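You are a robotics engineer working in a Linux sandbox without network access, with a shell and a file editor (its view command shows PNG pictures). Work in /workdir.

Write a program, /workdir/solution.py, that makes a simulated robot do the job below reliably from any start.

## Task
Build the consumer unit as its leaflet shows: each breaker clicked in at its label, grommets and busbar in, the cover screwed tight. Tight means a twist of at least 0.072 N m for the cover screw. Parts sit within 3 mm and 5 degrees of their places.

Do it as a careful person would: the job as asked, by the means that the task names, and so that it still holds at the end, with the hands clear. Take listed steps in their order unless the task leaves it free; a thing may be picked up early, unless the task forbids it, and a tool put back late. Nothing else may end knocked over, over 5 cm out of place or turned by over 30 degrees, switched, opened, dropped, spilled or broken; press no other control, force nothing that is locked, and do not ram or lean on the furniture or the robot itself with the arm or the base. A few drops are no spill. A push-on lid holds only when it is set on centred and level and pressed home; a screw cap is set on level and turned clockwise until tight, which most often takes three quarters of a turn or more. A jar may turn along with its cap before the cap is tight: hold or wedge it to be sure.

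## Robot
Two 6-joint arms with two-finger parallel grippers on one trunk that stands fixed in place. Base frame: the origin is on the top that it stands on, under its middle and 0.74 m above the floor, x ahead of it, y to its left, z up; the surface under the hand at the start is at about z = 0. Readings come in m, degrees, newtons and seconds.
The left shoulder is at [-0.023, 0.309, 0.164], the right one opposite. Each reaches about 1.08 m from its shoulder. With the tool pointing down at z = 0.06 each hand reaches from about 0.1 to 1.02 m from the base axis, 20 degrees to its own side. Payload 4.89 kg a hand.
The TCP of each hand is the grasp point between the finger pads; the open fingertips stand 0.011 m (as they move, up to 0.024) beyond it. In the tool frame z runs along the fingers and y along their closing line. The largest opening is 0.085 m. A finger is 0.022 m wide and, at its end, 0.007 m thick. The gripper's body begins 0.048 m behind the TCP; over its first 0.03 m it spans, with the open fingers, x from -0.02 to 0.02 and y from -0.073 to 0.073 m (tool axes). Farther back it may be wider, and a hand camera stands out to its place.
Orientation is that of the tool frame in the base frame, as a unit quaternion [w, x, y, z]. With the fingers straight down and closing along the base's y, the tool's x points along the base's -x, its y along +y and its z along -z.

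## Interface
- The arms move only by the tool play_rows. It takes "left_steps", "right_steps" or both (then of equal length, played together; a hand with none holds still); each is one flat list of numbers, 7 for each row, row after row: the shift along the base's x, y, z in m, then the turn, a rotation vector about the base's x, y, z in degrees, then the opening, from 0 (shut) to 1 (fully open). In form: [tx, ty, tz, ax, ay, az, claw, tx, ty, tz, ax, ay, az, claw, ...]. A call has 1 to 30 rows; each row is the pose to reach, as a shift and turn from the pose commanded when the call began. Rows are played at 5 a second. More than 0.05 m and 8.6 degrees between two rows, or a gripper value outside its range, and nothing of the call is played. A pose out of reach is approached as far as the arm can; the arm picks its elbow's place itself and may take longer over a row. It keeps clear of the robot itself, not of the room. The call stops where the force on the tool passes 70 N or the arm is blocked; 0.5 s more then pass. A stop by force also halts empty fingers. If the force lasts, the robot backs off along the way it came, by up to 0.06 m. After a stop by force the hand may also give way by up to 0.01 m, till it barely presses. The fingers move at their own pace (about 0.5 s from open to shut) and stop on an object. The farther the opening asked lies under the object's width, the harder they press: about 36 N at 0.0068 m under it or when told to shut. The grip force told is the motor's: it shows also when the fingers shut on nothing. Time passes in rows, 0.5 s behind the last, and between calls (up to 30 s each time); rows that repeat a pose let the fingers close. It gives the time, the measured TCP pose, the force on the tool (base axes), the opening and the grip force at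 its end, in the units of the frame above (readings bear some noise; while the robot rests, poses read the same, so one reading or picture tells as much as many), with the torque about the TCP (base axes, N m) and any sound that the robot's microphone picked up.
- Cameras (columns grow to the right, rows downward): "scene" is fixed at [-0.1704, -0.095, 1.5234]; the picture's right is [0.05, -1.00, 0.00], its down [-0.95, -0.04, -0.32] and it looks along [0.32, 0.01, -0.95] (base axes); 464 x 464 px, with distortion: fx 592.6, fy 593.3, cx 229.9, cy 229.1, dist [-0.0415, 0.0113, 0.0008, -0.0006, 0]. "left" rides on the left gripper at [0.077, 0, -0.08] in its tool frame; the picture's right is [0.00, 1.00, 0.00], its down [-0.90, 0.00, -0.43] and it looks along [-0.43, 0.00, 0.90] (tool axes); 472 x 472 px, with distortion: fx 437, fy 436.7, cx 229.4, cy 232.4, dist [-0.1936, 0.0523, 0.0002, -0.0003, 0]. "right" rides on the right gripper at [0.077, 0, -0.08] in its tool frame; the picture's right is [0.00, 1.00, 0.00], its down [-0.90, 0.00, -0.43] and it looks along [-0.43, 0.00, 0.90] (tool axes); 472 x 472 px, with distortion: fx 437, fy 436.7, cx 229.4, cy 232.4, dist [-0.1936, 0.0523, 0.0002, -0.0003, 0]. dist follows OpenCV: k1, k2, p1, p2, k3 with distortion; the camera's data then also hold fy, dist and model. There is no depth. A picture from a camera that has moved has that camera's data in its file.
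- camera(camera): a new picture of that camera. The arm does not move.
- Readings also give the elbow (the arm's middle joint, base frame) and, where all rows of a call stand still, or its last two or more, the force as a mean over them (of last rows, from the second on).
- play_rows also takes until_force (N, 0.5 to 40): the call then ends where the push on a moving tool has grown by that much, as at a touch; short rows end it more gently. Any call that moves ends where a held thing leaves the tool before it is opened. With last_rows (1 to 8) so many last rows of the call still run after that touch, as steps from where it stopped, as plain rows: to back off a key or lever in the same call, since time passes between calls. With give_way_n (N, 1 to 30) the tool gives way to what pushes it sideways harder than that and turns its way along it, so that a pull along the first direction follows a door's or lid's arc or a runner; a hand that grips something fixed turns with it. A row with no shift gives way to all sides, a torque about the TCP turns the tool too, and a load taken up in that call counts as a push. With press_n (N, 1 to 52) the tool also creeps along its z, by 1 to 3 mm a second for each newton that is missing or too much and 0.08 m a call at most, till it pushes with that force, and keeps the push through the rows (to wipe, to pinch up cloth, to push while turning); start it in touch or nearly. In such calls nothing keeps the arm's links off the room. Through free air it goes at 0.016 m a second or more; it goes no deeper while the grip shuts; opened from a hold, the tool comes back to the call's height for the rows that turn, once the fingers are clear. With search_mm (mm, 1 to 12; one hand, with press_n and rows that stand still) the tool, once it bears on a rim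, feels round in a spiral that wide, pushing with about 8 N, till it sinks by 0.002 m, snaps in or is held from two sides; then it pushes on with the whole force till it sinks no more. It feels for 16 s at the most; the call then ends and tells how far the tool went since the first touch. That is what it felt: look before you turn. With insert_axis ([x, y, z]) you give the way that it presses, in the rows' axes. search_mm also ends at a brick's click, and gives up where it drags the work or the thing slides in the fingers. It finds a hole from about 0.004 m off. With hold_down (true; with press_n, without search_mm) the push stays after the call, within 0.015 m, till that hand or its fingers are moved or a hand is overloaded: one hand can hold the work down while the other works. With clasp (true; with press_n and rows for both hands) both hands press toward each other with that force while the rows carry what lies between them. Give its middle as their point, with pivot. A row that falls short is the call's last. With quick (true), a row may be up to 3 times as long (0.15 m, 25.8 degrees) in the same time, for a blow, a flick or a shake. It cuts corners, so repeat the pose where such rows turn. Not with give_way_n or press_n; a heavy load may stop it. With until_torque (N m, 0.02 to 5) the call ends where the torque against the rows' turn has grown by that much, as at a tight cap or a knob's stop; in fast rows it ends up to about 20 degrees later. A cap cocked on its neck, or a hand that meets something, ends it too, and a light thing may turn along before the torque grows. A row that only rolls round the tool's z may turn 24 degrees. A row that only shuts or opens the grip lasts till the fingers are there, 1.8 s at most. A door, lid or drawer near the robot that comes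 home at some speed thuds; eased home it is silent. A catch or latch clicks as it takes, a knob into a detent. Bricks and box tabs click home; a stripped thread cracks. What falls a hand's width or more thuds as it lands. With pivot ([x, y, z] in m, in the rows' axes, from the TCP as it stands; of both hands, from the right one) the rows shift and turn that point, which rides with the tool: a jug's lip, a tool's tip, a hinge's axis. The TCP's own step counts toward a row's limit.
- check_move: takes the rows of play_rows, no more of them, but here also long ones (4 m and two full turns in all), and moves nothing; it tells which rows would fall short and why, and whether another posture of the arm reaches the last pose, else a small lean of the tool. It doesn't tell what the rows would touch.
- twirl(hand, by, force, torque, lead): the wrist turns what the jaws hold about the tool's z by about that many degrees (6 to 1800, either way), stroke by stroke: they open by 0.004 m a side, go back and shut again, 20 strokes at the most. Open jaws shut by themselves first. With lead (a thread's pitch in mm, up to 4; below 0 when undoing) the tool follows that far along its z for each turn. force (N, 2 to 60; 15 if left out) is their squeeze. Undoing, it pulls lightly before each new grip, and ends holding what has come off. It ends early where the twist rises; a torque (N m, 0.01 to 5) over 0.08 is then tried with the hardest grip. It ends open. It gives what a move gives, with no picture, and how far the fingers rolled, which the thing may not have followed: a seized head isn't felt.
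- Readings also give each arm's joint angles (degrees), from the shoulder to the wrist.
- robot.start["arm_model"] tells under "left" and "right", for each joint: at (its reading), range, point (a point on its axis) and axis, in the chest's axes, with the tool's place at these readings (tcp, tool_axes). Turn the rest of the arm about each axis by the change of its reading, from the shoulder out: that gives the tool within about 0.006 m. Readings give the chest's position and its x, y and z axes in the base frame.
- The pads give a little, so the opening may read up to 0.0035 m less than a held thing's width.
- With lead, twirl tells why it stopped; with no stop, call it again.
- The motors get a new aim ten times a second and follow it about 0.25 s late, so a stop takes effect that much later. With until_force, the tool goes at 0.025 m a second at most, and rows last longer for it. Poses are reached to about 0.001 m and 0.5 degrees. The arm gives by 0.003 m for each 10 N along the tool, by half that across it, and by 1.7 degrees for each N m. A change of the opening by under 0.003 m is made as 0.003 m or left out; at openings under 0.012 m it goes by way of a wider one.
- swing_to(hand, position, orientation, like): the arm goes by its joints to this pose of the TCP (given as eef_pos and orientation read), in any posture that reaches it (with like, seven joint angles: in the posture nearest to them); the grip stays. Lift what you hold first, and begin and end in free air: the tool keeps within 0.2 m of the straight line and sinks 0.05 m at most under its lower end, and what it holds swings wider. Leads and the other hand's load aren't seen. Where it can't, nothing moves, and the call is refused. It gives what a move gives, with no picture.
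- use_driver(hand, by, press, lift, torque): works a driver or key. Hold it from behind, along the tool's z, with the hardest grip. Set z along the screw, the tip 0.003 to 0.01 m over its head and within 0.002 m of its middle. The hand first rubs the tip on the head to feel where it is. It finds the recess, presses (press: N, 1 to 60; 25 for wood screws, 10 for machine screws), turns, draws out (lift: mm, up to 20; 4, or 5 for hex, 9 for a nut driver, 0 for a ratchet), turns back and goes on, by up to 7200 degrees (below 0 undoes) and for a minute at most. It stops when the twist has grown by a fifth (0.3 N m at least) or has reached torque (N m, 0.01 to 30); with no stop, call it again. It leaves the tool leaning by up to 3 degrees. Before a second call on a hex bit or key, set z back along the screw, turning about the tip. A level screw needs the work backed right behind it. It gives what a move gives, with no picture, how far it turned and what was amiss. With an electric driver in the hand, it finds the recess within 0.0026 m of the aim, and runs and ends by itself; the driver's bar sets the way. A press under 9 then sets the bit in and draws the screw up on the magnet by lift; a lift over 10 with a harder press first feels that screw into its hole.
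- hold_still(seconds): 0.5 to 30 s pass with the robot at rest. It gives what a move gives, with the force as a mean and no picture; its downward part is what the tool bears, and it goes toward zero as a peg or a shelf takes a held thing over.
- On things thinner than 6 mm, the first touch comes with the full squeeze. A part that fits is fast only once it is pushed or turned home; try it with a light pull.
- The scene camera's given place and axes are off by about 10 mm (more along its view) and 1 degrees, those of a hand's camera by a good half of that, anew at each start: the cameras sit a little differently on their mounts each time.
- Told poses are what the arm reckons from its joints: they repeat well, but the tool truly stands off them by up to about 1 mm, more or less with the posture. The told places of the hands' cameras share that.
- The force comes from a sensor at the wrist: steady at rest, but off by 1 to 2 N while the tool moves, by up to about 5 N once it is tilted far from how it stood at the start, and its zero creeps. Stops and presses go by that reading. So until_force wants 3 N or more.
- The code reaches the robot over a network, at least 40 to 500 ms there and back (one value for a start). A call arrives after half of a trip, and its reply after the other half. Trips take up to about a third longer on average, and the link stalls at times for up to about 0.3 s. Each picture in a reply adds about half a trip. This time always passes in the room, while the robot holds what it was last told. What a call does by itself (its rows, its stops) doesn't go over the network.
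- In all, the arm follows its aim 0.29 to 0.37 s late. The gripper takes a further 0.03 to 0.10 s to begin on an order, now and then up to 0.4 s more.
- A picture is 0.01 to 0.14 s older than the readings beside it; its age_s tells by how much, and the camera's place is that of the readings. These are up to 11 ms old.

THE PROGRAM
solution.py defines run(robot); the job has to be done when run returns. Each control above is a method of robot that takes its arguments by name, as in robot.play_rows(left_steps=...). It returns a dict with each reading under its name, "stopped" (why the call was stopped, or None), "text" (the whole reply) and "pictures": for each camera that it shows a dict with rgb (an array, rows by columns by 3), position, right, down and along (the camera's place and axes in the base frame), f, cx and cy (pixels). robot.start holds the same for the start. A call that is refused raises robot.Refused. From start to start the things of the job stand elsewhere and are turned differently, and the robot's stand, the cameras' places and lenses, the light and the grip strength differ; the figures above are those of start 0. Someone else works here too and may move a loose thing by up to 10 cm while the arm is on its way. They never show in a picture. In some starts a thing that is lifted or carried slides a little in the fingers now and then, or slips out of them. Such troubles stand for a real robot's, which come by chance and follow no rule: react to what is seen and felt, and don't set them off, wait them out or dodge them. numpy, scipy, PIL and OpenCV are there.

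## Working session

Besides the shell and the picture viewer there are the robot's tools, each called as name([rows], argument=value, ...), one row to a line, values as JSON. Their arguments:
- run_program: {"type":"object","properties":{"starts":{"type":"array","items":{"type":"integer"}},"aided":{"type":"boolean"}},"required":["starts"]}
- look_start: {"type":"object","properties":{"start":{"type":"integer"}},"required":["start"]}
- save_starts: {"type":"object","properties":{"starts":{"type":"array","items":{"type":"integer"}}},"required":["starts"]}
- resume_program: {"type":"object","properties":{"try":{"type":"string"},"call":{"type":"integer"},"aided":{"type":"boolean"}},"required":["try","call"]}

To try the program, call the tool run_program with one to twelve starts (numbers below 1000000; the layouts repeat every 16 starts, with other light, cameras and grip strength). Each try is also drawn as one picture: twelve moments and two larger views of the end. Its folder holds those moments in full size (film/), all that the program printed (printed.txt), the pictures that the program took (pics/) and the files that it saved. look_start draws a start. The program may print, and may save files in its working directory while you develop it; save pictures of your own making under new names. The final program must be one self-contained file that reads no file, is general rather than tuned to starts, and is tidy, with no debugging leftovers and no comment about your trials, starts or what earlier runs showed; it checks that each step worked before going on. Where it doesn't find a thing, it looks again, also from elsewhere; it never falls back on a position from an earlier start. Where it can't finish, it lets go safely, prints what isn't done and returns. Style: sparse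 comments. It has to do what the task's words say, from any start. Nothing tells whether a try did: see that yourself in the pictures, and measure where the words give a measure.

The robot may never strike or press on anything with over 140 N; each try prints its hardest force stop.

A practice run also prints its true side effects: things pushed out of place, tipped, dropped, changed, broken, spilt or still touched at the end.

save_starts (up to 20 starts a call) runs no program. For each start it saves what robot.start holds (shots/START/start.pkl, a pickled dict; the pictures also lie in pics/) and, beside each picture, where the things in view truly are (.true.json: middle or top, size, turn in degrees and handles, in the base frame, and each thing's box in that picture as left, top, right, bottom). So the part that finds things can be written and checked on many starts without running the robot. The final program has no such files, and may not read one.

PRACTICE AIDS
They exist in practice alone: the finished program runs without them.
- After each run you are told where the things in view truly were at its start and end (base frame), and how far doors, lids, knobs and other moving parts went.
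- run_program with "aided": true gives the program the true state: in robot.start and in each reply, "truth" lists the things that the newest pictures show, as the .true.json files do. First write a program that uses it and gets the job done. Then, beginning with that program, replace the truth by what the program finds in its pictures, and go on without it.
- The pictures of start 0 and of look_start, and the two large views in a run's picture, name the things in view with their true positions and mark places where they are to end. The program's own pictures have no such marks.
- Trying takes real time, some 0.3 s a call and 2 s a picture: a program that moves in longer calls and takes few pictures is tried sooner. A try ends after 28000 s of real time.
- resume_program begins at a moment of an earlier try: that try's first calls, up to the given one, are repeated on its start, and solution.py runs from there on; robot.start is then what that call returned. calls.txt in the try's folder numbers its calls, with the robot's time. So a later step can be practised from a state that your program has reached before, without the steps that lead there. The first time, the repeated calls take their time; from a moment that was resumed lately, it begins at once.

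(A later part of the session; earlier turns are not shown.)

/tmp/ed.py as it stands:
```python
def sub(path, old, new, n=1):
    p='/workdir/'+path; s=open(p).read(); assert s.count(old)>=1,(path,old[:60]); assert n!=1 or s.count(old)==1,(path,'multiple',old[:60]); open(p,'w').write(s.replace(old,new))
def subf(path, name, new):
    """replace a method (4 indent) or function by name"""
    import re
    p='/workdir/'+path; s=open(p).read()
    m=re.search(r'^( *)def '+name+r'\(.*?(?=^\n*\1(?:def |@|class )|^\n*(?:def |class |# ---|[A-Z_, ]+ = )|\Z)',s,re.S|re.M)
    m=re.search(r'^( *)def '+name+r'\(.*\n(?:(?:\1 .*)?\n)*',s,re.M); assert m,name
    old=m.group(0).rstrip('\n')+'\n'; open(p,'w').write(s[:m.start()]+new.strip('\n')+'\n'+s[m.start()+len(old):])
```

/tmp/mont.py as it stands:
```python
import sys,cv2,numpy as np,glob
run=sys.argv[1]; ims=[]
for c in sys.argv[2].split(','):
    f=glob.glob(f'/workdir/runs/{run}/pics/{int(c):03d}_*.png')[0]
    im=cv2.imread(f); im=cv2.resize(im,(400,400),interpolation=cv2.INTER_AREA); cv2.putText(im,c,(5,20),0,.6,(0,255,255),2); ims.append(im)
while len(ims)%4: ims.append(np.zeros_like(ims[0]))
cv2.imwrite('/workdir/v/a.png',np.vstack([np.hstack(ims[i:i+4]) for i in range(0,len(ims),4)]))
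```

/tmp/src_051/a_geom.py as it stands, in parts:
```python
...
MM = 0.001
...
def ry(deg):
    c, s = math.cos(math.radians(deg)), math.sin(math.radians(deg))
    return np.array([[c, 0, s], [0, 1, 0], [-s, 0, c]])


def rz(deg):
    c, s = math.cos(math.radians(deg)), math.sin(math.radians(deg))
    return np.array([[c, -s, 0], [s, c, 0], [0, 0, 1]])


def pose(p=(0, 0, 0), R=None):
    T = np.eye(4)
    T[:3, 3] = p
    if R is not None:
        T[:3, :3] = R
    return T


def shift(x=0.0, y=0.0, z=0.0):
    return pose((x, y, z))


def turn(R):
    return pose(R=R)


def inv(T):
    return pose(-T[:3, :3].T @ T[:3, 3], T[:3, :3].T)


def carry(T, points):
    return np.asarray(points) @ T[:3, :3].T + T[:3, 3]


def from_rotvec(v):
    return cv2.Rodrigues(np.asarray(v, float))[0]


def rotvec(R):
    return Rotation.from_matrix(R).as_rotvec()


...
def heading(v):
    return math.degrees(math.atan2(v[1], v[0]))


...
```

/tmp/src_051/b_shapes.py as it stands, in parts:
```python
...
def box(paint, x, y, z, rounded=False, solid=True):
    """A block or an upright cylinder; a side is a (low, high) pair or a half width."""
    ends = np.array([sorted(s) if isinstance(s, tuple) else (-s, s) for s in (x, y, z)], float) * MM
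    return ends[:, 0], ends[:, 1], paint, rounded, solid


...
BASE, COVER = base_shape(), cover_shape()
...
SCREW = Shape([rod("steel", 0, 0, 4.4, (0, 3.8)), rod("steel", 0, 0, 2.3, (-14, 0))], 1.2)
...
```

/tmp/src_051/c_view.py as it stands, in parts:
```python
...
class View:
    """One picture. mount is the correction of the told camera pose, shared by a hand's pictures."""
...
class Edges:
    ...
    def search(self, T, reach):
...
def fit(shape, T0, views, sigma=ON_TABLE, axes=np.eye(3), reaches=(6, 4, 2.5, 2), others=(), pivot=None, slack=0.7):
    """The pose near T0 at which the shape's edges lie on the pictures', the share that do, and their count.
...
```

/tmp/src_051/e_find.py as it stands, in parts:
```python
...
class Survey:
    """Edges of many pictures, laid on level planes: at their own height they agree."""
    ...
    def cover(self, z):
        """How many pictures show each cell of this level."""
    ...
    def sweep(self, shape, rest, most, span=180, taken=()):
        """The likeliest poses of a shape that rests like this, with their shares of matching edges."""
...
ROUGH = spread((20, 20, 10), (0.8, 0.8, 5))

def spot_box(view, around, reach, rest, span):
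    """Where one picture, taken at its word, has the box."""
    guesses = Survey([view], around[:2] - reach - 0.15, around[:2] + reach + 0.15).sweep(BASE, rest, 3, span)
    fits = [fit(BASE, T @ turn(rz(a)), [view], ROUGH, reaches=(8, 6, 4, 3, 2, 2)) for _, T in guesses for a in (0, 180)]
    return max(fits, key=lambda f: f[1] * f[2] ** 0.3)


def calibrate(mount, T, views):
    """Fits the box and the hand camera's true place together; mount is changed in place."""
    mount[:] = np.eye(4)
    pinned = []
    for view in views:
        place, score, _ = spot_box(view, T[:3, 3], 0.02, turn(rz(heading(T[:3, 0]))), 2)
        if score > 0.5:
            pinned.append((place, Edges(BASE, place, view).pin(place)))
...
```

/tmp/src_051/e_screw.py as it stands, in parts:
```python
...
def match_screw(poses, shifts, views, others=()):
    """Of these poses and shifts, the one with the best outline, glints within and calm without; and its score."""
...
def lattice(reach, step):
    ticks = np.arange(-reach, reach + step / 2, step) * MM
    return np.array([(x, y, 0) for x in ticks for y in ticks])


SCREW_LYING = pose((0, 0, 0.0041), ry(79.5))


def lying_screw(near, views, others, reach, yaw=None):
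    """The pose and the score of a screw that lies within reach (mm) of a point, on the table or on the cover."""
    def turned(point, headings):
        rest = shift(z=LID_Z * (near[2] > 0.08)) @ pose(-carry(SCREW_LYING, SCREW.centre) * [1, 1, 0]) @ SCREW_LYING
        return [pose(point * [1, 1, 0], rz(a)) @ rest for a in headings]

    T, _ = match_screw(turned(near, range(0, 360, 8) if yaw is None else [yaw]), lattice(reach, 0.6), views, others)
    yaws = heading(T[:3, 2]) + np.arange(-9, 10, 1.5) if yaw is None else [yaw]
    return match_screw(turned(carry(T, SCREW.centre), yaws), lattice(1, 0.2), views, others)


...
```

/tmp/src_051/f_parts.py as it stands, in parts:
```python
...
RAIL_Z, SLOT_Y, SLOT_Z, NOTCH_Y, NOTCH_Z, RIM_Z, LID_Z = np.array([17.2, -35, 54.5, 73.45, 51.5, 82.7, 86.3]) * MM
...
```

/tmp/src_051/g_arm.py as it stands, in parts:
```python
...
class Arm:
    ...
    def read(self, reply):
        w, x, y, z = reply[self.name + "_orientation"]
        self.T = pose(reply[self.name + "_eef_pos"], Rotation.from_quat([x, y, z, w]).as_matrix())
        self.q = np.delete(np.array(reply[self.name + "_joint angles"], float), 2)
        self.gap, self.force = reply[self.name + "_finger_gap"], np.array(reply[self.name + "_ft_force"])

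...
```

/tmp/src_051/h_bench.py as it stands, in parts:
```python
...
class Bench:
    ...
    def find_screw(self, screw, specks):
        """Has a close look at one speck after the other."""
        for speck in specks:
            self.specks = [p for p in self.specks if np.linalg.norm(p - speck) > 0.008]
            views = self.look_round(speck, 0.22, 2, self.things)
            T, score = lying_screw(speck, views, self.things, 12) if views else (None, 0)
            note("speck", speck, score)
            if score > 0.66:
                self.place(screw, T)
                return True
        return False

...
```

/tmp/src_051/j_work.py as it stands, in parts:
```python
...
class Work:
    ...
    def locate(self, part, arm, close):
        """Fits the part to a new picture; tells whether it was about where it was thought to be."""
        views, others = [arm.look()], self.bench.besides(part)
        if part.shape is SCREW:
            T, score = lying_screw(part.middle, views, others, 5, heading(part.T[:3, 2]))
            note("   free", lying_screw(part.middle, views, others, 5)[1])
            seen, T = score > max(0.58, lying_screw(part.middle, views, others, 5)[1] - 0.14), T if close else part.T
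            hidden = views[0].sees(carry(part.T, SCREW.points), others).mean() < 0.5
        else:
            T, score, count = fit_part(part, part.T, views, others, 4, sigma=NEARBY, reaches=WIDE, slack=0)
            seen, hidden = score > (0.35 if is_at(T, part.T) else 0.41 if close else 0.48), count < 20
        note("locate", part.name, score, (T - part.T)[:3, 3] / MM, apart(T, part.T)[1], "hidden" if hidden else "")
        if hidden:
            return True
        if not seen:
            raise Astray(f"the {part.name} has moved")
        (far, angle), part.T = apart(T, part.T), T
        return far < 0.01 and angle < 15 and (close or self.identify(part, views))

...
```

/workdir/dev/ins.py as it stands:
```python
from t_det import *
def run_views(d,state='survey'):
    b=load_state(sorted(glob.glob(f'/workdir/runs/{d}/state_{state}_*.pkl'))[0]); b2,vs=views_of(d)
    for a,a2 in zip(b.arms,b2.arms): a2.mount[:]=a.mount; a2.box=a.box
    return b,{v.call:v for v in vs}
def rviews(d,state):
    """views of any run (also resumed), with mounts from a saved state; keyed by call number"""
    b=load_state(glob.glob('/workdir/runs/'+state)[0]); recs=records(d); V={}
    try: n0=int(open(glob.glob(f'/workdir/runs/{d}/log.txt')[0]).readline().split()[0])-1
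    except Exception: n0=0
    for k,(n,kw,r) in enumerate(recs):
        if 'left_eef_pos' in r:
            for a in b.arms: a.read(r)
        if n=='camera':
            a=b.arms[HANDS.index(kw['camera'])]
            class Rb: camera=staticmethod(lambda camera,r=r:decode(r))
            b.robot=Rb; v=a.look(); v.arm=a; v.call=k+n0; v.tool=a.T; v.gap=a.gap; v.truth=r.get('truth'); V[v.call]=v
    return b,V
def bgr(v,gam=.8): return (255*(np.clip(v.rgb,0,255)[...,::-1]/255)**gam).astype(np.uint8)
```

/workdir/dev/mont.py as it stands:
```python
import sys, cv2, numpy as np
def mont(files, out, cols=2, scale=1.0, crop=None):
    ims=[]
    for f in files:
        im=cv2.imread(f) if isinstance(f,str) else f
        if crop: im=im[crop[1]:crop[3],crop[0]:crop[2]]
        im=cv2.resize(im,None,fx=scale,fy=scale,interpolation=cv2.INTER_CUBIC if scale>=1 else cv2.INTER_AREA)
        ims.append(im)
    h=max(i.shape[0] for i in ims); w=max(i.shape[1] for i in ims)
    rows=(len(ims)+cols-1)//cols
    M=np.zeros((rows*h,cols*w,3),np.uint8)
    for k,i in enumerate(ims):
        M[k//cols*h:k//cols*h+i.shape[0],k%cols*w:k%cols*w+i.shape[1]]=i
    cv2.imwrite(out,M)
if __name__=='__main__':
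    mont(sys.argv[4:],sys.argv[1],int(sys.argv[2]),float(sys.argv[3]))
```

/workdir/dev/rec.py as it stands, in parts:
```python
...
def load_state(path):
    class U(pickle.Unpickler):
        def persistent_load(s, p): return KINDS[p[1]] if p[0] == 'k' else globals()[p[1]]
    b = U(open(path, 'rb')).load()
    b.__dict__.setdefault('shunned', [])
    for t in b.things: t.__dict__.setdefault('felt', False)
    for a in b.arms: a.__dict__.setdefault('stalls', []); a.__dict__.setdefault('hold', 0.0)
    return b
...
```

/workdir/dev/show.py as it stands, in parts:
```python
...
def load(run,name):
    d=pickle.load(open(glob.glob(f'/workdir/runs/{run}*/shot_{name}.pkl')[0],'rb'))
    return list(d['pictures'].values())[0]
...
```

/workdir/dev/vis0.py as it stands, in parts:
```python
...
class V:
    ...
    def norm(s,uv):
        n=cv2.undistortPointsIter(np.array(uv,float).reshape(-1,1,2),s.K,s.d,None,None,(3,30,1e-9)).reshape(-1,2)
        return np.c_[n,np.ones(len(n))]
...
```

```bash
cd /workdir/dev; cat t_det.py | head -50; cat > t_b133.py <<'E'
from ins import *
import json
def pviews(run,mount=None):
    V={}
    for f in sorted(glob.glob(f'/workdir/runs/{run}/pics/*.json')):
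        if 'true' in f: continue
        p=json.load(open(f)); p['rgb']=cv2.imread(f[:-4]+'png')[...,::-1]
        n,c=os.path.basename(f)[:-5].split('_')
        if c!='scene' and int(n): V[int(n)]=View(p,np.eye(4) if mount is None else mount[c])
    return V
if __name__=='__main__':
  V=pviews('052_start133')
  for c,xy in zip((5,8,10,14,17,19),[(.35,0),(.35,-.22),(.35,.22),(.35,-.44),(.35,.44),(.2,0)]):
    v=V[c]; around=np.array(xy)
    guesses = Survey([v], around[:2] - .25, around[:2] + .25).sweep(BASE, pose(), 3, 180)
    print(c,v.grain)
    for s,T in guesses:
        for a in (0,180):
            T2,sc,n=fit(BASE, T @ turn(rz(a)), [v], ROUGH, reaches=(8, 6, 4, 3, 2, 2))
            print('  ',round(s,2),T2[:3,3].round(3),round(heading(T2[:3,0])),round(sc,2),round(n))
E
export OMP_NUM_THREADS=1 OPENBLAS_NUM_THREADS=1; python3 t_b133.py;  python3 /tmp/mont.py 052_start133 5,8
```

```text
from replay import *
import json
def truth(s):
    seen={}
    for f in glob.glob(f'/workdir/shots/{s}/pics/*.true.json'):
        for t in json.load(open(f))['things']: seen[(t['name'],tuple(t.get('centre',[])))]=t
    return [t for t in seen.values() if 'centre' in t and 'way bar' not in t['name'] and 'shaft' not in t['name']]
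def setup(s):
    b,vs=views_of(f'00[78]_start{s}')
    for a,(m,T) in zip(b.arms,pickle.load(open(f'/workdir/dev/cal_{s}.pkl','rb'))): a.mount[:]=m; a.box=T
    return b,vs
def resting(shape,R,lift=0.0):
    return pose((0,0,lift-(shape.corners@R[2]).min()),R)
if __name__=='__main__':
  for s in map(int,sys.argv[1:]):
    b,vs=setup(s); t=time.time(); y0=b.arms[0].box[1,3]
    S=Survey(vs,(-0.06,y0-0.58),(0.7,y0+0.58)); tr=truth(s)
    B1,B2=breaker_shape(1,None),breaker_shape(2,None); I=np.eye(3)
    for name,sh,rest,n in [('leaf',LEAFLET,pose((0,0,.005),rx(55)),3),('cover',COVER,shift(z=.006),3),('rack',RACK,pose(),3),('holder',HOLDER,pose(),3),('block',BLOCK,pose(),3),
        ('B1',B1,pose(),10),('B2',B2,pose(),4),('B2ly',B2,resting(B2,ry(90)),4),('grom',GROMMET,pose(),8),('bus',BUSBAR,pose(),4),('busly',BUSBAR,resting(BUSBAR,rx(90)),4)]:
        t=time.time(); f=S.sweep(sh,rest,n); t1=time.time()-t; o=[]
        for sc,T in f:
            T,s2,c=fit(sh,T,vs,reaches=(5,3,2,2)); m=carry(T,sh.centre); k=min(tr,key=lambda q:np.linalg.norm(q['centre']-m)); d=np.linalg.norm(k['centre']-m)
            o.append(f"{sc:.2f}/{s2:.2f} "+(f"{k['name'][:6]}{d*1000:.0f}" if d<0.012 else f"({m[0]:.2f},{m[1]:.2f})"))
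        print(s,name,'%.1f %.1f'%(t1,time.time()-t-t1),' | '.join(o),flush=True)
5 1.6442141771316527
   0.25 [ 0.355 -0.016  0.009] 91 0.42 722
   0.25 [ 0.355 -0.016  0.009] -89 0.48 698
   0.24 [ 0.355 -0.01   0.006] 91 0.39 685
   0.24 [ 0.355 -0.01   0.009] -89 0.45 637
   0.22 [ 0.289 -0.006  0.   ] 87 0.26 548
   0.22 [ 0.289 -0.005 -0.002] -93 0.24 624
8 1.4122411251068114
   0.16 [ 0.35  -0.014  0.021] -90 0.69 550
   0.16 [ 0.35  -0.014  0.021] 90 0.65 538
   0.16 [ 0.349 -0.054  0.005] 88 0.33 557
   0.16 [ 0.35  -0.052  0.002] -91 0.34 646
   0.16 [ 0.345 -0.093  0.   ] -179 0.25 767
   0.16 [ 0.345 -0.091 -0.003] 1 0.29 714
10 1.3390600323677062
   0.19 [ 0.3    0.302 -0.003] -74 0.27 692
   0.19 [0.301 0.303 0.002] 104 0.23 651
   0.18 [ 0.519  0.175 -0.003] 91 0.29 718
   0.18 [ 0.52   0.175 -0.003] -88 0.31 650
   0.18 [ 0.348  0.089 -0.003] -180 0.32 602
   0.18 [ 0.348  0.089 -0.003] 0 0.3 640
14 1.2443232178688048
   0.14 [ 0.371 -0.353 -0.001] 6 0.17 634
   0.14 [ 0.371 -0.352 -0.002] -174 0.17 617
   0.13 [ 0.343 -0.302 -0.001] -174 0.2 576
   0.13 [ 0.343 -0.301 -0.001] 6 0.21 541
   0.13 [ 0.352 -0.36  -0.003] 7 0.18 631
   0.13 [ 0.352 -0.362 -0.002] -173 0.17 691
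17 1.2764042258262633
   0.17 [0.383 0.366 0.001] 100 0.23 576
   0.17 [ 0.384  0.366 -0.001] -81 0.21 503
   0.17 [ 0.38   0.377 -0.011] 107 0.25 557
   0.17 [ 0.381  0.377 -0.01 ] -73 0.25 520
   0.17 [ 0.363  0.375 -0.003] 104 0.24 517
   0.17 [ 0.363  0.376 -0.003] -76 0.23 590
19 1.252380871772766
   0.22 [ 0.323 -0.008  0.003] -89 0.33 667
   0.22 [ 0.323 -0.008  0.004] 91 0.31 711
   0.21 [ 0.291  0.011 -0.005] 93 0.31 713
   0.21 [ 0.291  0.01  -0.003] -88 0.29 604
   0.21 [ 0.353 -0.011  0.021] -90 0.75 644
   0.21 [ 0.359 -0.007  0.009] 90 0.4 668
```

View /workdir/v/a.png

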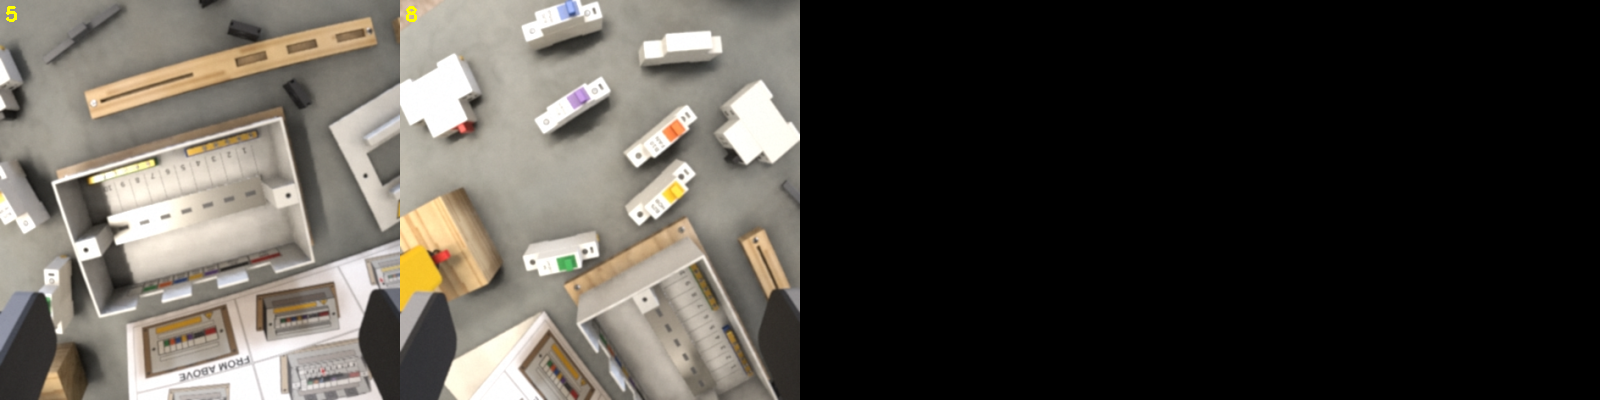

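```bash
cd /workdir; sed -n 1,22p src/a_geom.py; cat /tmp/ed.py; cd dev; cat > /tmp/m.py <<'E'
import sys; sys.path.insert(0,'/workdir/dev')
from ins import *
M=[]
for f in sorted(glob.glob('/workdir/runs/0[2-4]*/state_00_*.pkl')):
    try: b=load_state(f)
    except Exception as e: continue
    for a in b.arms: M.append(np.r_[a.mount[:3,3]*1000,np.degrees(rotvec(a.mount[:3,:3]))])
M=np.array(M); print(len(M),M.std(0).round(2),M.min(0).round(1),M.max(0).round(1)); print(np.sort(M[:,2]).round(0))
E
export OMP_NUM_THREADS=1 OPENBLAS_NUM_THREADS=1; python3 /tmp/m.py
```

```text
import contextlib
import functools
import itertools
import math

import cv2
import numpy as np
from scipy import ndimage
from scipy.optimize import linear_sum_assignment
from scipy.spatial.transform import Rotation

MM = 0.001
X, Y, Z = np.eye(3)
DOWN = np.diag([-1.0, 1.0, -1.0])
HANDS = ("left", "right")


# ---------------------------------------------------------------- geometry

def rx(deg):
    c, s = math.cos(math.radians(deg)), math.sin(math.radians(deg))
    return np.array([[1, 0, 0], [0, c, -s], [0, s, c]])
def sub(path, old, new, n=1):
    p='/workdir/'+path; s=open(p).read(); assert s.count(old)>=1,(path,old[:60]); assert n!=1 or s.count(old)==1,(path,'multiple',old[:60]); open(p,'w').write(s.replace(old,new))
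def subf(path, name, new):
    """replace a method (4 indent) or function by name"""
    import re
    p='/workdir/'+path; s=open(p).read()
    m=re.search(r'^( *)def '+name+r'\(.*?(?=^\n*\1(?:def |@|class )|^\n*(?:def |class |# ---|[A-Z_, ]+ = )|\Z)',s,re.S|re.M)
    m=re.search(r'^( *)def '+name+r'\(.*\n(?:(?:\1 .*)?\n)*',s,re.M); assert m,name
    old=m.group(0).rstrip('\n')+'\n'; open(p,'w').write(s[:m.start()]+new.strip('\n')+'\n'+s[m.start()+len(old):])
228 [3.62 3.35 7.11 0.38 0.35 0.39] [ -8.6  -9.2 -22.8  -0.9  -0.8  -1.1] [ 9.5  7.8 18.7  1.1  1.2  1.1]
[-23. -16. -16. -15. -15. -14. -14. -13. -12. -12. -11. -11. -10. -10.
  -9.  -9.  -9.  -9.  -9.  -9.  -8.  -8.  -8.  -8.  -8.  -7.  -7.  -7.
  -7.  -7.  -7.  -7.  -6.  -6.  -6.  -6.  -6.  -6.  -6.  -6.  -5.  -5.
  -5.  -5.  -5.  -5.  -5.  -5.  -5.  -4.  -4.  -4.  -4.  -4.  -4.  -4.
  -4.  -4.  -4.  -4.  -3.  -3.  -3.  -3.  -3.  -3.  -2.  -2.  -2.  -2.
  -2.  -2.  -2.  -2.  -2.  -2.  -2.  -2.  -2.  -2.  -2.  -1.  -1.  -1.
  -1.  -1.  -1.  -1.  -1.  -1.  -1.  -1.  -0.  -0.  -0.  -0.  -0.  -0.
   0.   0.   0.   0.   0.   0.   1.   1.   1.   1.   1.   1.   1.   2.
   2.   2.   2.   2.   2.   2.   2.   2.   2.   2.   2.   2.   2.   3.
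   3.   3.   3.   3.   3.   3.   3.   3.   3.   3.   3.   3.   3.   3.
   3.   3.   3.   3.   4.   4.   4.   4.   4.   4.   4.   4.   4.   4.
   4.   4.   4.   4.   5.   5.   5.   5.   5.   5.   5.   5.   5.   5.
   5.   6.   6.   6.   6.   6.   6.   6.   6.   6.   6.   7.   7.   7.
   7.   7.   7.   8.   8.   8.   8.   8.   8.   8.   8.   8.   8.   9.
   9.   9.   9.   9.   9.  10.  10.  10.  10.  10.  10.  10.  11.  11.
  11.  11.  11.  11.  12.  12.  12.  13.  14.  14.  14.  15.  15.  16.
  16.  17.  18.  19.]
```

```bash
cd /workdir; python3 - <<'E'
exec(open('/tmp/ed.py').read())
sub('src/a_geom.py','import contextlib\n','import contextlib\nimport copy\n')
subf('src/e_find.py','spot_box','''
def spot_box(view, around, reach, rest, span):
    """Where one picture, taken at its word, has the box. The camera may stand well off along its view."""
    fits, slid = [], copy.copy(view)
    for off in np.array([0, -13, 13, -26, 26]) * MM:
        slid.mount = view.mount @ shift(z=off)
        guesses = Survey([slid], around[:2] - reach - 0.15, around[:2] + reach + 0.15).sweep(BASE, rest, 3, span)
        fits += [fit(BASE, pose(-off * view.T[:3, 2]) @ T @ turn(rz(a)), [view], ROUGH, reaches=(8, 6, 4, 3, 2, 2))
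                 for _, T in guesses for a in (0, 180)]
        best = max(fits, key=lambda f: f[1] * f[2] ** 0.3)
        if best[1] > 0.62:
            break
    return best
''')
E
cd dev; cat replay.py | head -30; cat > t_cal2.py <<'E'
from t_b133 import *
rng=np.random.default_rng(int(sys.argv[1]))
mount={'left':np.eye(4),'right':np.eye(4)}
V=pviews('052_start133',mount); told={c:v.told.copy() for c,v in V.items()}
def go():
    mount['left'][:]=np.eye(4); t=time.time()
    T,s,n=spot_box(V[5],np.array([.35,0]),.1,pose(),180)
    B,sc=calibrate(mount['left'],T,[V[c] for c in (22,25,27,30,32)])
    return s,n,T[:3,3].round(3),round(heading(T[:3,0])),'cal',round(sc,2),B[:3,3].round(4),round(heading(B[:3,0]),1),round(time.time()-t)
print(go()); M=mount['left'].copy(); print(M[:3,3]*1000,np.degrees(rotvec(M[:3,:3])))
for k in range(8):
    E=pose(np.r_[rng.normal(0,6,2),rng.uniform(-33,33)]*MM,from_rotvec(np.radians(rng.normal(0,.6,3))))
    for c,v in V.items(): v.told=told[c]@M@inv(E)
    r=go(); print((E[:3,3]*1000).round(),np.degrees(rotvec(E[:3,:3])).round(1),r,((mount['left']-E)[:3,3]*1000).round(1),flush=True)
E
export OMP_NUM_THREADS=1 OPENBLAS_NUM_THREADS=1; python3 t_cal2.py 1 > /tmp/o1 2>&1 & python3 t_cal2.py 2 >/tmp/o2 2>&1; wait; cat /tmp/o1 /tmp/o2 | sed 's/np.float64//g; s/array//g'
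```

```text
from lib import *
import time
exec(open('/workdir/dev/rec.py').read())
def records(d):
    out=[]; f=open(glob.glob(f'/workdir/runs/{d}/rec.pkl')[0],'rb')
    while True:
        try: out.append(pickle.load(f))
        except EOFError: return out
def decode(r):
    r=dict(r)
    if r.get('pictures'): r['pictures']={k:dict(p,rgb=cv2.imdecode(p['rgb'],1)) for k,p in r['pictures'].items()}
    return r
class End(BaseException): pass
class Replay:
    class Refused(Exception): pass
    def __init__(s,d,n0=0): s.rec=records(d); s.start=decode(s.rec[0][2]); s.n=s.n0=n0; s.clock=0; s.truth=None
    def __getattr__(s,name):
        if name.startswith('__'): raise AttributeError(name)
        def call(**kw):
            s.n+=1
            if s.n-s.n0>=len(s.rec): raise End('record ended')
            n,k,r=s.rec[s.n-s.n0]
            if n!=name: raise End(f'call {s.n}: {name} but recorded {n}')
            if 'refused' in r: raise s.Refused(r['refused'])
            s.truth=r.get('truth') or s.truth
            return decode(r)
        return call
def views_of(d,mounts=None):
    """all hand pictures of a run, with hides"""
    R=Replay(d); b=Bench(R); out=[]
((0.7432037192876638), (596.0), ([ 0.355, -0.012,  0.021]), -89, 'cal', (0.72), ([ 0.3544, -0.0152,  0.0005]), -89.4, 8)
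[-5.23682315 -1.47251592 19.8854076 ] [ 0.20628209  0.23836508 -0.10761317]
[  2.   5. -23.] [-0.8  0.5  0.3] ((0.7426947571460212), (596.0), ([ 0.346, -0.019, -0.024]), -89, 'cal', (0.72), ([ 0.3544, -0.0152,  0.0005]), -89.3, 12) [-0.1  0.   0. ]
[-3.  3.  3.] [0.2 0.  0.3] ((0.7433559320796174), (596.0), ([ 0.353, -0.011,  0.004]), -89, 'cal', (0.71), ([ 0.3544, -0.0152,  0.0005]), -89.3, 4) [-0.3 -0.1  0. ]
[ -4.  -1. -13.] [ 0.4  0.  -0.2] ((0.7428407357587998), (596.0), ([ 0.361, -0.012, -0.011]), -90, 'cal', (0.72), ([ 0.3544, -0.0152,  0.0005]), -89.4, 4) [-0. -0.  0.]
[-5. -2. 17.] [-0.2  0.8  0.6] ((0.740584097755179), (599.0), ([ 0.352, -0.015,  0.017]), -89, 'cal', (0.71), ([ 0.3544, -0.0152,  0.0005]), -89.3, 4) [-0.2 -0.1  0. ]
[-16. -11.   3.] [-0.3  0.1  0.1] ((0.743167380246488), (596.0), ([ 0.367, -0.002,  0.005]), -89, 'cal', (0.72), ([ 0.3544, -0.0152,  0.0005]), -89.4, 4) [ 0.1  0.1 -0. ]
[13. -7. 18.] [1.2 0.4 0.4] ((0.7426020545827381), (596.0), ([ 0.363, -0.033,  0.022]), -89, 'cal', (0.71), ([ 0.3544, -0.0152,  0.0005]), -89.2, 12) [-0.5 -0.1  0. ]
[ -3. -10. -29.] [ 0.1 -0.7 -0.4] ((0.742721380667154), (596.0), ([ 0.372, -0.01 , -0.026]), -90, 'cal', (0.72), ([ 0.3544, -0.0152,  0.0005]), -89.3, 6) [-0.1  0.   0. ]
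[-0. -6.  1.] [ 0.1  0.  -0.3] ((0.7433782314421451), (596.0), ([ 0.36 , -0.016,  0.002]), -90, 'cal', (0.71), ([ 0.3544, -0.0152,  0.0005]), -89.3, 4) [-0.2 -0.1  0. ]
((0.7432037192876638), (596.0), ([ 0.355, -0.012,  0.021]), -89, 'cal', (0.72), ([ 0.3544, -0.0152,  0.0005]), -89.4, 8)
[-5.23682315 -1.47251592 19.8854076 ] [ 0.20628209  0.23836508 -0.10761317]
[ 1. -3. 21.] [-1.5  1.1  0.7] ((0.6941518764142122), (666.2), ([ 0.342, -0.021,  0.019]), -89, 'cal', (0.72), ([ 0.3544, -0.0152,  0.0005]), -89.3, 5) [-0.1  0.1  0. ]
[ -2.   5. -15.] [-0.3  0.6 -0.2] ((0.7428225326384137), (594.4000000000001), ([ 0.349, -0.016, -0.015]), -90, 'cal', (0.72), ([ 0.3544, -0.0152,  0.0005]), -89.4, 6) [ 0. -0.  0.]
[-2. -5. -5.] [-0.1  0.3 -0.4] ((0.7433232531682334), (596.0), ([ 0.359, -0.017, -0.003]), -90, 'cal', (0.72), ([ 0.3544, -0.0152,  0.0005]), -89.4, 4) [0. 0. 0.]
[  1.  -5. -10.] [0.1 0.2 0.2] ((0.7437307587909106), (596.0), ([ 0.362, -0.019, -0.008]), -89, 'cal', (0.72), ([ 0.3544, -0.0152,  0.0005]), -89.3, 4) [-0.2  0.   0. ]
[-6.  5. -2.] [-1.  -1.  -0.9] ((0.7427329051629638), (596.0), ([ 0.347,  0.002, -0.003]), -90, 'cal', (0.71), ([ 0.3544, -0.0152,  0.0005]), -89.3, 4) [-0.2 -0.1  0. ]
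[ 5.  1. 12.] [0.4 0.1 0.2] ((0.7431474288736718), (596.0), ([ 0.354, -0.021,  0.013]), -89, 'cal', (0.71), ([ 0.3544, -0.0152,  0.0005]), -89.3, 4) [-0.4 -0.1  0. ]
[-1.  5. 24.] [-0.3  0.1  1.1] ((0.7426605757930077), (596.0), ([ 0.344, -0.012,  0.023]), -88, 'cal', (0.71), ([ 0.3544, -0.0152,  0.0005]), -89.2, 8) [-0.5 -0.1  0. ]
[-5. -6. 13.] [ 0.6 -0.1  0.8] ((0.7437276966605318), (596.0), ([ 0.364, -0.011,  0.015]), -89, 'cal', (0.71), ([ 0.3544, -0.0152,  0.0005]), -89.3, 6) [-0.4 -0.1  0. ]
```

```bash
cd /workdir; awk '$1>=745 && $1<=783' runs/052_start132/calls.txt | tr '\n' ';' | head -c 1500; ls runs/052_start132/pics | grep -c png; tail -1 runs/052_start132/calls.txt; python3 /tmp/mont.py 052_start132 751,753,756,759,770,772,775,777,779,781,783,785
```

```text
745 1954.1 s camera;746 1956.7 s play_rows;747 1956.7 s camera;748 1959.6 s play_rows;749 1959.7 s camera;750 1962.3 s play_rows;751 1962.3 s camera;752 1965.9 s play_rows;753 1966.0 s camera;754 1968.7 s play_rows;755 1968.8 s camera;756 1971.7 s play_rows;757 1971.7 s camera;758 1975.1 s play_rows;759 1975.2 s camera;760 1978.0 s play_rows;761 1978.0 s camera;762 1981.8 s play_rows;763 1981.9 s camera;764 1983.9 s play_rows;765 1984.0 s camera;766 1986.3 s play_rows;767 1986.4 s camera;768 1991.6 s play_rows;769 1994.1 s play_rows;770 1994.2 s camera;771 1996.6 s play_rows;772 1996.7 s camera;773 2001.5 s play_rows;774 2006.1 s play_rows;775 2006.2 s camera;776 2008.8 s play_rows;777 2008.8 s camera;778 2010.6 s play_rows;779 2010.7 s camera;780 2013.1 s play_rows;781 2013.1 s camera;782 2015.3 s play_rows;783 2015.4 s camera;254
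847 2153.8 s play_rows
```

View /workdir/v/a.png

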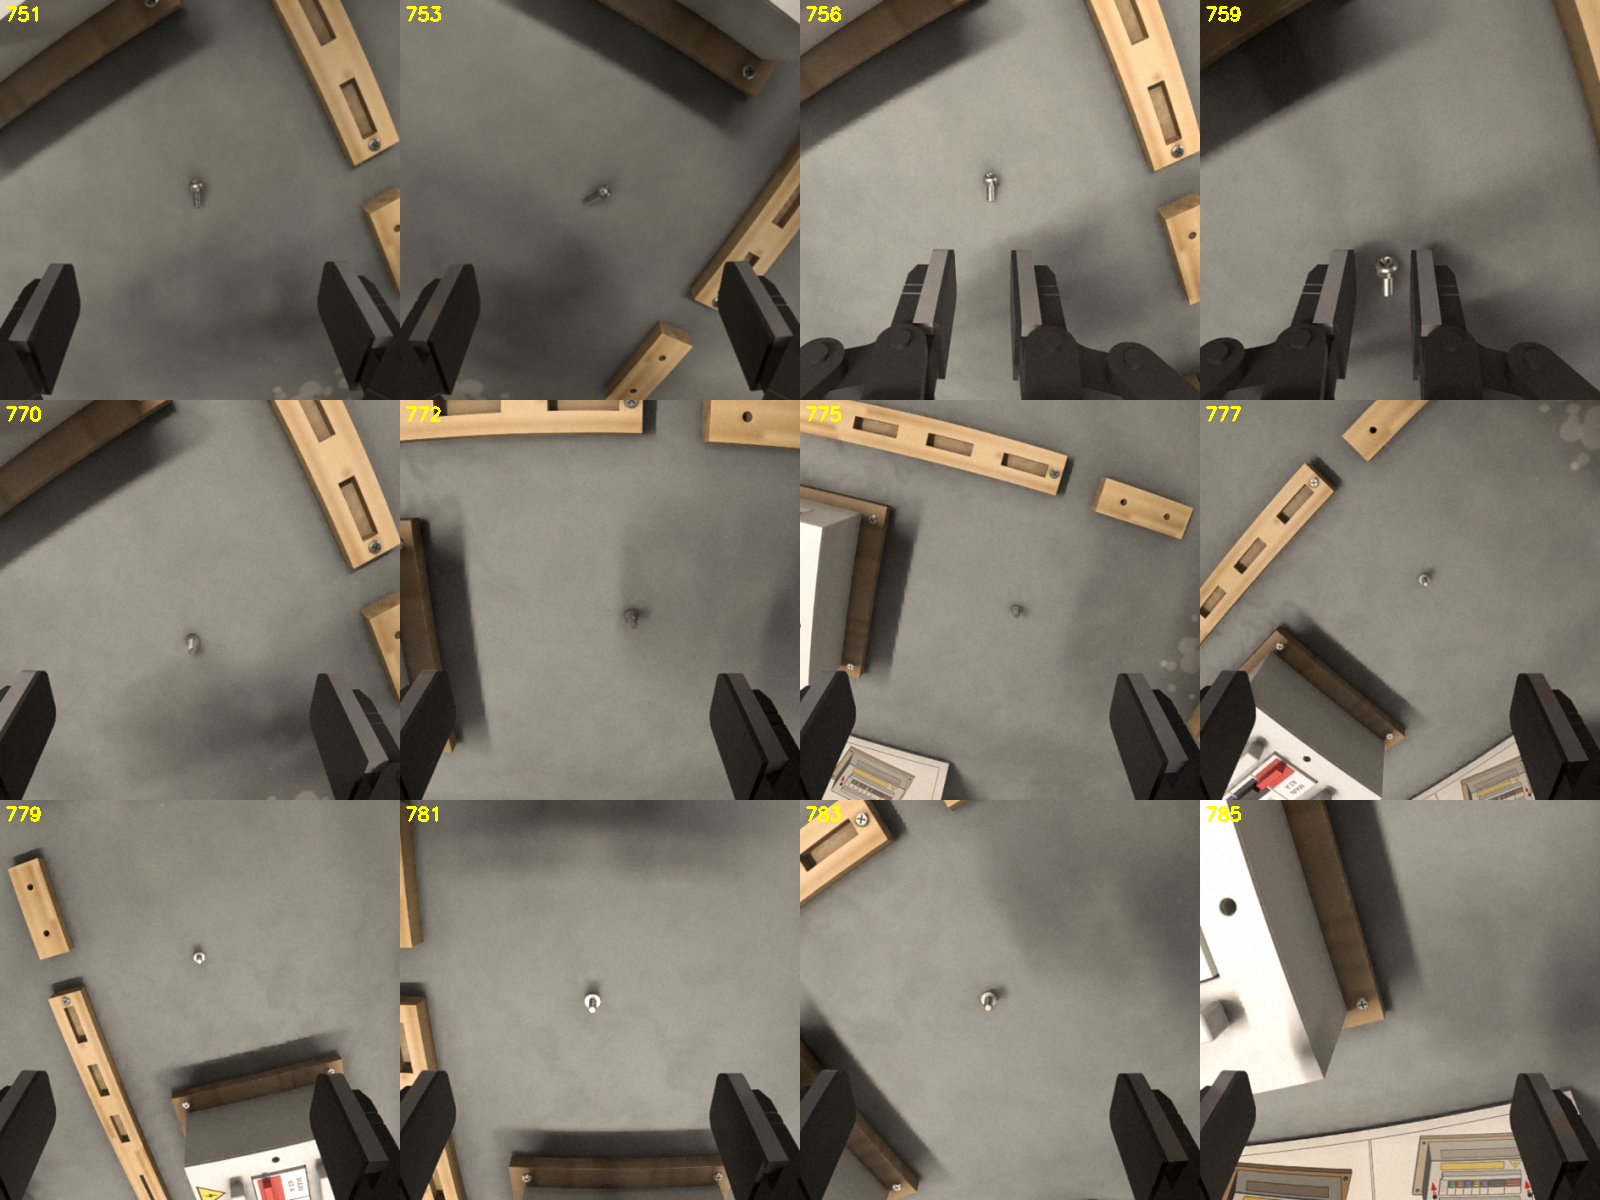

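```bash
cd /workdir; python3 - <<'E'
exec(open('/tmp/ed.py').read())
sub('src/e_screw.py','SCREW_LYING = pose((0, 0, 0.0041), ry(79.5))','SCREW_LYING, SCREW_ON_HEAD = pose((0, 0, 0.0041), ry(79.5)), pose((0, 0, 0.0038), ry(180))')
subf('src/e_screw.py','lying_screw','''
def loose_screw(near, views, others, reach):
    """The pose and the score of a screw within reach (mm) of a point, on the table or on the cover."""
    def best(rest, yaws):
        rest = shift(z=LID_Z * (near[2] > 0.08)) @ pose(-carry(rest, SCREW.centre) * [1, 1, 0]) @ rest
        T, _ = match_screw([pose(near * [1, 1, 0], rz(a)) @ rest for a in yaws], lattice(reach, 0.6), views, others)
        middle = carry(T, SCREW.centre)
        return match_screw([pose(middle, rz(a)) @ pose(-middle) @ T for a in np.arange(-9, 10, 1.5)], lattice(1, 0.2), views, others)

    lying, standing = best(SCREW_LYING, range(0, 360, 8)), best(SCREW_ON_HEAD, [0])
    note("   lying", lying[1], "standing", standing[1])
    return standing if standing[1] > lying[1] + 0.05 else lying
''')
sub('src/h_bench.py','lying_screw(speck','loose_screw(speck')
sub('src/j_work.py','''            T, score = lying_screw(part.middle, views, others, 5, heading(part.T[:3, 2]))
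            note("   free", lying_screw(part.middle, views, others, 5)[1])
            seen, T = score > max(0.58, lying_screw(part.middle, views, others, 5)[1] - 0.14), T if close else part.T
''','''            T, score = match_screw([part.T], lattice(5.5, 0.2), views, others)
            seen, T = score > max(0.58, loose_screw(part.middle, views, others, 5)[1] - 0.14), T if close else part.T
''')
E
grep -n "lying_screw" src/*.py; cd dev; cat lib.py; cat > t_head.py <<'E'
from t_b133 import *
import builtins
def note(*a): print('    ',*[round(float(x),2) if isinstance(x,(float,np.floating)) else x for x in a],end='')
import lib; lib.note=note; loose_screw.__globals__['note']=note
mount={'left':np.eye(4),'right':np.eye(4)}
V=pviews('052_start132',mount); ks=sorted(V)
T,s,n=spot_box(V[ks[0]],np.array([.35,0]),.1,pose(),180)
print(calibrate(mount['left'],T,[V[c] for c in ks[1:6]])[1])
p=np.array([.332,.249,.003])
for cs in [(770,772),(781,783),(770,),(772,),(781,),(783,),(775,777,779)]:
    T,s=loose_screw(p+[.004,-.003,0],[V[c] for c in cs],[],12); print(cs,carry(T,SCREW.centre).round(4),T[2,2].round(1))
for cs in [(756,),(759,)]:
    T,s=loose_screw(np.array([.326,.226,.003]),[V[c] for c in cs],[],25); print(cs,carry(T,SCREW.centre).round(4),T[2,2].round(1))
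E
export OMP_NUM_THREADS=1 OPENBLAS_NUM_THREADS=1; python3 t_head.py; grep -h speck ../runs/04[5-9]*/notes.txt | awk '{print $NF}' | sort -n | tr '\n' ' '
```

```text
import glob,pickle,sys,os
sys.path.insert(0,'/workdir/dev')
for f in sorted(glob.glob('/workdir/src/*.py')): exec(compile(open(f).read(),f,'exec'))
from mont import mont
from show import load
def draw(view,things,scale=3,reach=2,crop=True,others=(),gam=0.8,size=None):
    im=(255*(np.clip(view.rgb,0,255)[...,::-1]/255)**gam).astype(np.uint8)
    pts=[]
    for shape,T in things:
        e=Edges(shape,T,view,others)
        if len(e):
            e.search(T,reach); m,w,_,_=e.match(T,1.6); pts+=list(zip(e.uv,w/e.weight))
    o=np.zeros(2)
    if crop and pts:
        U=np.array([p[0] for p in pts]); c=(U.min(0)+U.max(0))/2; h=(U.max(0)-U.min(0)).max()/2+12
        o=c-h; scale=(size or 450)/(2*h); n=int(size or 450)
    else: n=int(472*scale)
    im=cv2.warpAffine(im,np.array([[scale,0,-o[0]*scale],[0,scale,-o[1]*scale]]),(n,n),flags=cv2.INTER_CUBIC)
    for uv,w in pts: cv2.circle(im,tuple(int(x) for x in np.round((uv-o)*scale*16)),18,(0,int(255*min(1,2*w)),int(255*min(1,2-2*w))),-1,cv2.LINE_AA,4)
    return im
def note(*a): pass
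0.7640578761771396
        lying 0.57 standing 0.68(770, 772) [0.3314 0.2488 0.0089] -1.0
        lying 0.62 standing 0.89(781, 783) [0.3316 0.2484 0.0089] -1.0
        lying 0.68 standing 0.74(770,) [0.3312 0.2484 0.0089] -1.0
        lying 0.56 standing 0.65(772,) [0.3322 0.2492 0.0089] -1.0
        lying 0.73 standing 0.89(781,) [0.3316 0.2484 0.0089] -1.0
        lying 0.68 standing 0.88(783,) [0.3316 0.2484 0.0089] -1.0
        lying 0.58 standing 0.74(775, 777, 779) [0.3314 0.2488 0.0089] -1.0
        lying 0.87 standing 0.88(756,) [0.3186 0.2216 0.0032] 0.2
        lying 0.9 standing 0.83(759,) [0.3186 0.2224 0.0032] 0.2
0.0908 0.14 0.15 0.25 0.3 0.3 0.31 0.37 0.39 0.51 0.53 0.6 0.63 0.66 0.69 0.71 0.71 0.71 0.71 0.72 0.73 0.74 0.74 0.74 0.75 0.76 0.77 0.77 0.77 0.77 0.77 0.77 0.77 0.78 0.78 0.78 0.78 0.78 0.79 0.79 0.79 0.79 0.79 0.79 0.79 0.79 0.79 0.79 0.8 0.8 0.8 0.8 0.8 0.8 0.81 0.81 0.81 0.81 0.81 0.82 0.82 0.82 0.82 0.82 0.82 0.82 0.82 0.83 0.83 0.83 0.83 0.83 0.84 0.85 0.85 0.85 0.86 0.86 0.86 0.86 0.86 0.86 0.86 0.87 0.88 0.89 0.89 0.91 0.91 
```

```bash
cd /workdir/dev; cat > t_head2.py <<'E'
from ins import *
import re
out=[]
def note(*a): out.append((a[1],a[3]))
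loose_screw.__globals__['note']=note
for d in sys.argv[1:]:
    d=os.path.basename(d); L=[l for l in open(f'/workdir/runs/{d}/notes.txt') if ' speck ' in l]
    if not L: continue
    st=sorted(glob.glob(f'/workdir/runs/{d}/state_13*'))
    if not st: continue
    b,V=rviews(d,f'{d}/state_13*')
    for l in L:
        n=int(l.split()[0]); p=np.array(eval(re.search(r'\[.*\]',l).group(0))); vs=[V[c] for c in sorted(V) if c<=n][-2:]
        # the note rounds the place: take it from the camera's aim
        c=vs[-1].told; q=c[:3,3]+c[:3,2]*(p[2]-c[2,3])/c[2,2]
        if np.linalg.norm(q-p)<0.01: p=q
        T,s=loose_screw(p,vs,b.things,12)
        tr=min([np.linalg.norm(t['centre']-carry(T,SCREW.centre)) for v in vs for t in v.truth or [] if t['name']=='cover screw']+[9])
        print(d,n,l.split()[-1],'lying %.2f standing %.2f'%out[-1],'off %.1f'%(tr*1000),flush=True)
E
export OMP_NUM_THREADS=1 OPENBLAS_NUM_THREADS=1; python3 t_head2.py ../runs/04[58]_* > /tmp/o1 2>&1 & python3 t_head2.py ../runs/04[29]_* ../runs/040_* >/tmp/o2 2>&1; wait; cat /tmp/o1 /tmp/o2 | awk '{print $5,$7,$9}' | sort -n | tr '\n' '|'; grep -v lying /tmp/o1 /tmp/o2 | head
```

```text
0.09 0.09 87.6|0.14 0.14 367.1|0.14 0.14 52.2|0.26 0.18 71.4|0.31 0.30 9000.0|0.31 0.32 9000.0|0.35 0.29 70.2|0.36 0.40 9000.0|0.39 0.42 9000.0|0.53 0.48 226.9|0.60 0.49 9000.0|0.63 0.49 227.2|0.66 0.65 1.7|0.66 0.69 2.2|0.68 0.67 0.8|0.69 0.62 0.8|0.70 0.68 2.7|0.71 0.61 2.5|0.71 0.65 2.1|0.71 0.66 0.6|0.72 0.61 1.9|0.72 0.67 1.7|0.73 0.65 3.8|0.73 0.69 1.0|0.74 0.64 0.3|0.74 0.64 1.0|0.74 0.67 1.7|0.74 0.68 2.7|0.74 0.69 1.9|0.74 0.69 3.4|0.74 0.69 4.6|0.74 0.73 1.3|0.75 0.69 1.2|0.75 0.69 1.9|0.76 0.54 1.2|0.76 0.56 0.6|0.76 0.63 3.4|0.77 0.55 1.4|0.77 0.62 1.2|0.77 0.63 1.5|0.77 0.64 1.1|0.77 0.65 1.3|0.77 0.67 2.0|0.77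 0.68 1.8|0.77 0.69 1.7|0.77 0.69 2.0|0.77 0.70 1.7|0.77 0.71 3.6|0.77 0.73 1.2|0.78 0.63 1.7|0.78 0.64 0.7|0.78 0.65 1.1|0.78 0.67 0.4|0.78 0.67 1.3|0.78 0.67 1.7|0.78 0.67 3.2|0.78 0.68 1.4|0.78 0.70 0.2|0.78 0.70 0.4|0.78 0.71 1.0|0.78 0.71 1.5|0.78 0.71 1.8|0.78 0.72 1.1|0.79 0.58 0.9|0.79 0.60 1.6|0.79 0.62 0.9|0.79 0.66 3.9|0.79 0.67 2.6|0.79 0.69 1.6|0.79 0.71 1.1|0.79 0.71 1.4|0.79 0.71 1.8|0.79 0.74 1.6|0.80 0.55 1.6|0.80 0.63 0.7|0.80 0.63 1.4|0.80 0.64 1.8|0.80 0.66 1.1|0.80 0.68 0.7|0.80 0.68 2.7|0.80 0.69 0.7|0.80 0.69 1.6|0.80 0.75 1.4|0.81 0.64 1.1|0.81 0.65 1.0|0.81 0.69 0.6|0.81 0.70 0.8|0.81 0.70 1.0|0.81 0.74 1.6|0.81 0.77 1.0|0.82 0.54 0.9|0.82 0.58 0.4|0.82 0.65 0.5|0.82 0.68 0.3|0.82 0.68 0.4|0.82 0.68 0.4|0.82 0.69 1.6|0.82 0.70 0.7|0.82 0.70 1.1|0.82 0.72 1.3|0.82 0.73 1.4|0.82 0.74 1.3|0.83 0.65 1.3|0.83 0.66 1.1|0.83 0.67 1.7|0.83 0.69 0.8|0.83 0.76 0.4|0.83 0.78 1.7|0.84 0.62 0.4|0.84 0.71 0.5|0.84 0.71 1.2|0.85 0.56 1.1|0.85 0.67 2.6|0.85 0.68 0.4|0.85 0.71 1.3|0.85 0.73 0.4|0.85 0.74 2.1|0.85 0.76 0.9|0.85 0.77 2.0|0.86 0.64 1.1|0.86 0.67 1.1|0.86 0.67 1.1|0.86 0.71 0.5|0.86 0.74 0.8|0.86 0.75 1.5|0.87 0.62 0.7|0.87 0.67 0.7|0.88 0.68 1.6|0.88 0.69 1.0|0.89 0.71 0.2|0.89 0.71 0.8|0.91 0.69 1.8|0.91 0.75 0.6|0.91 0.79 1.3|
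```

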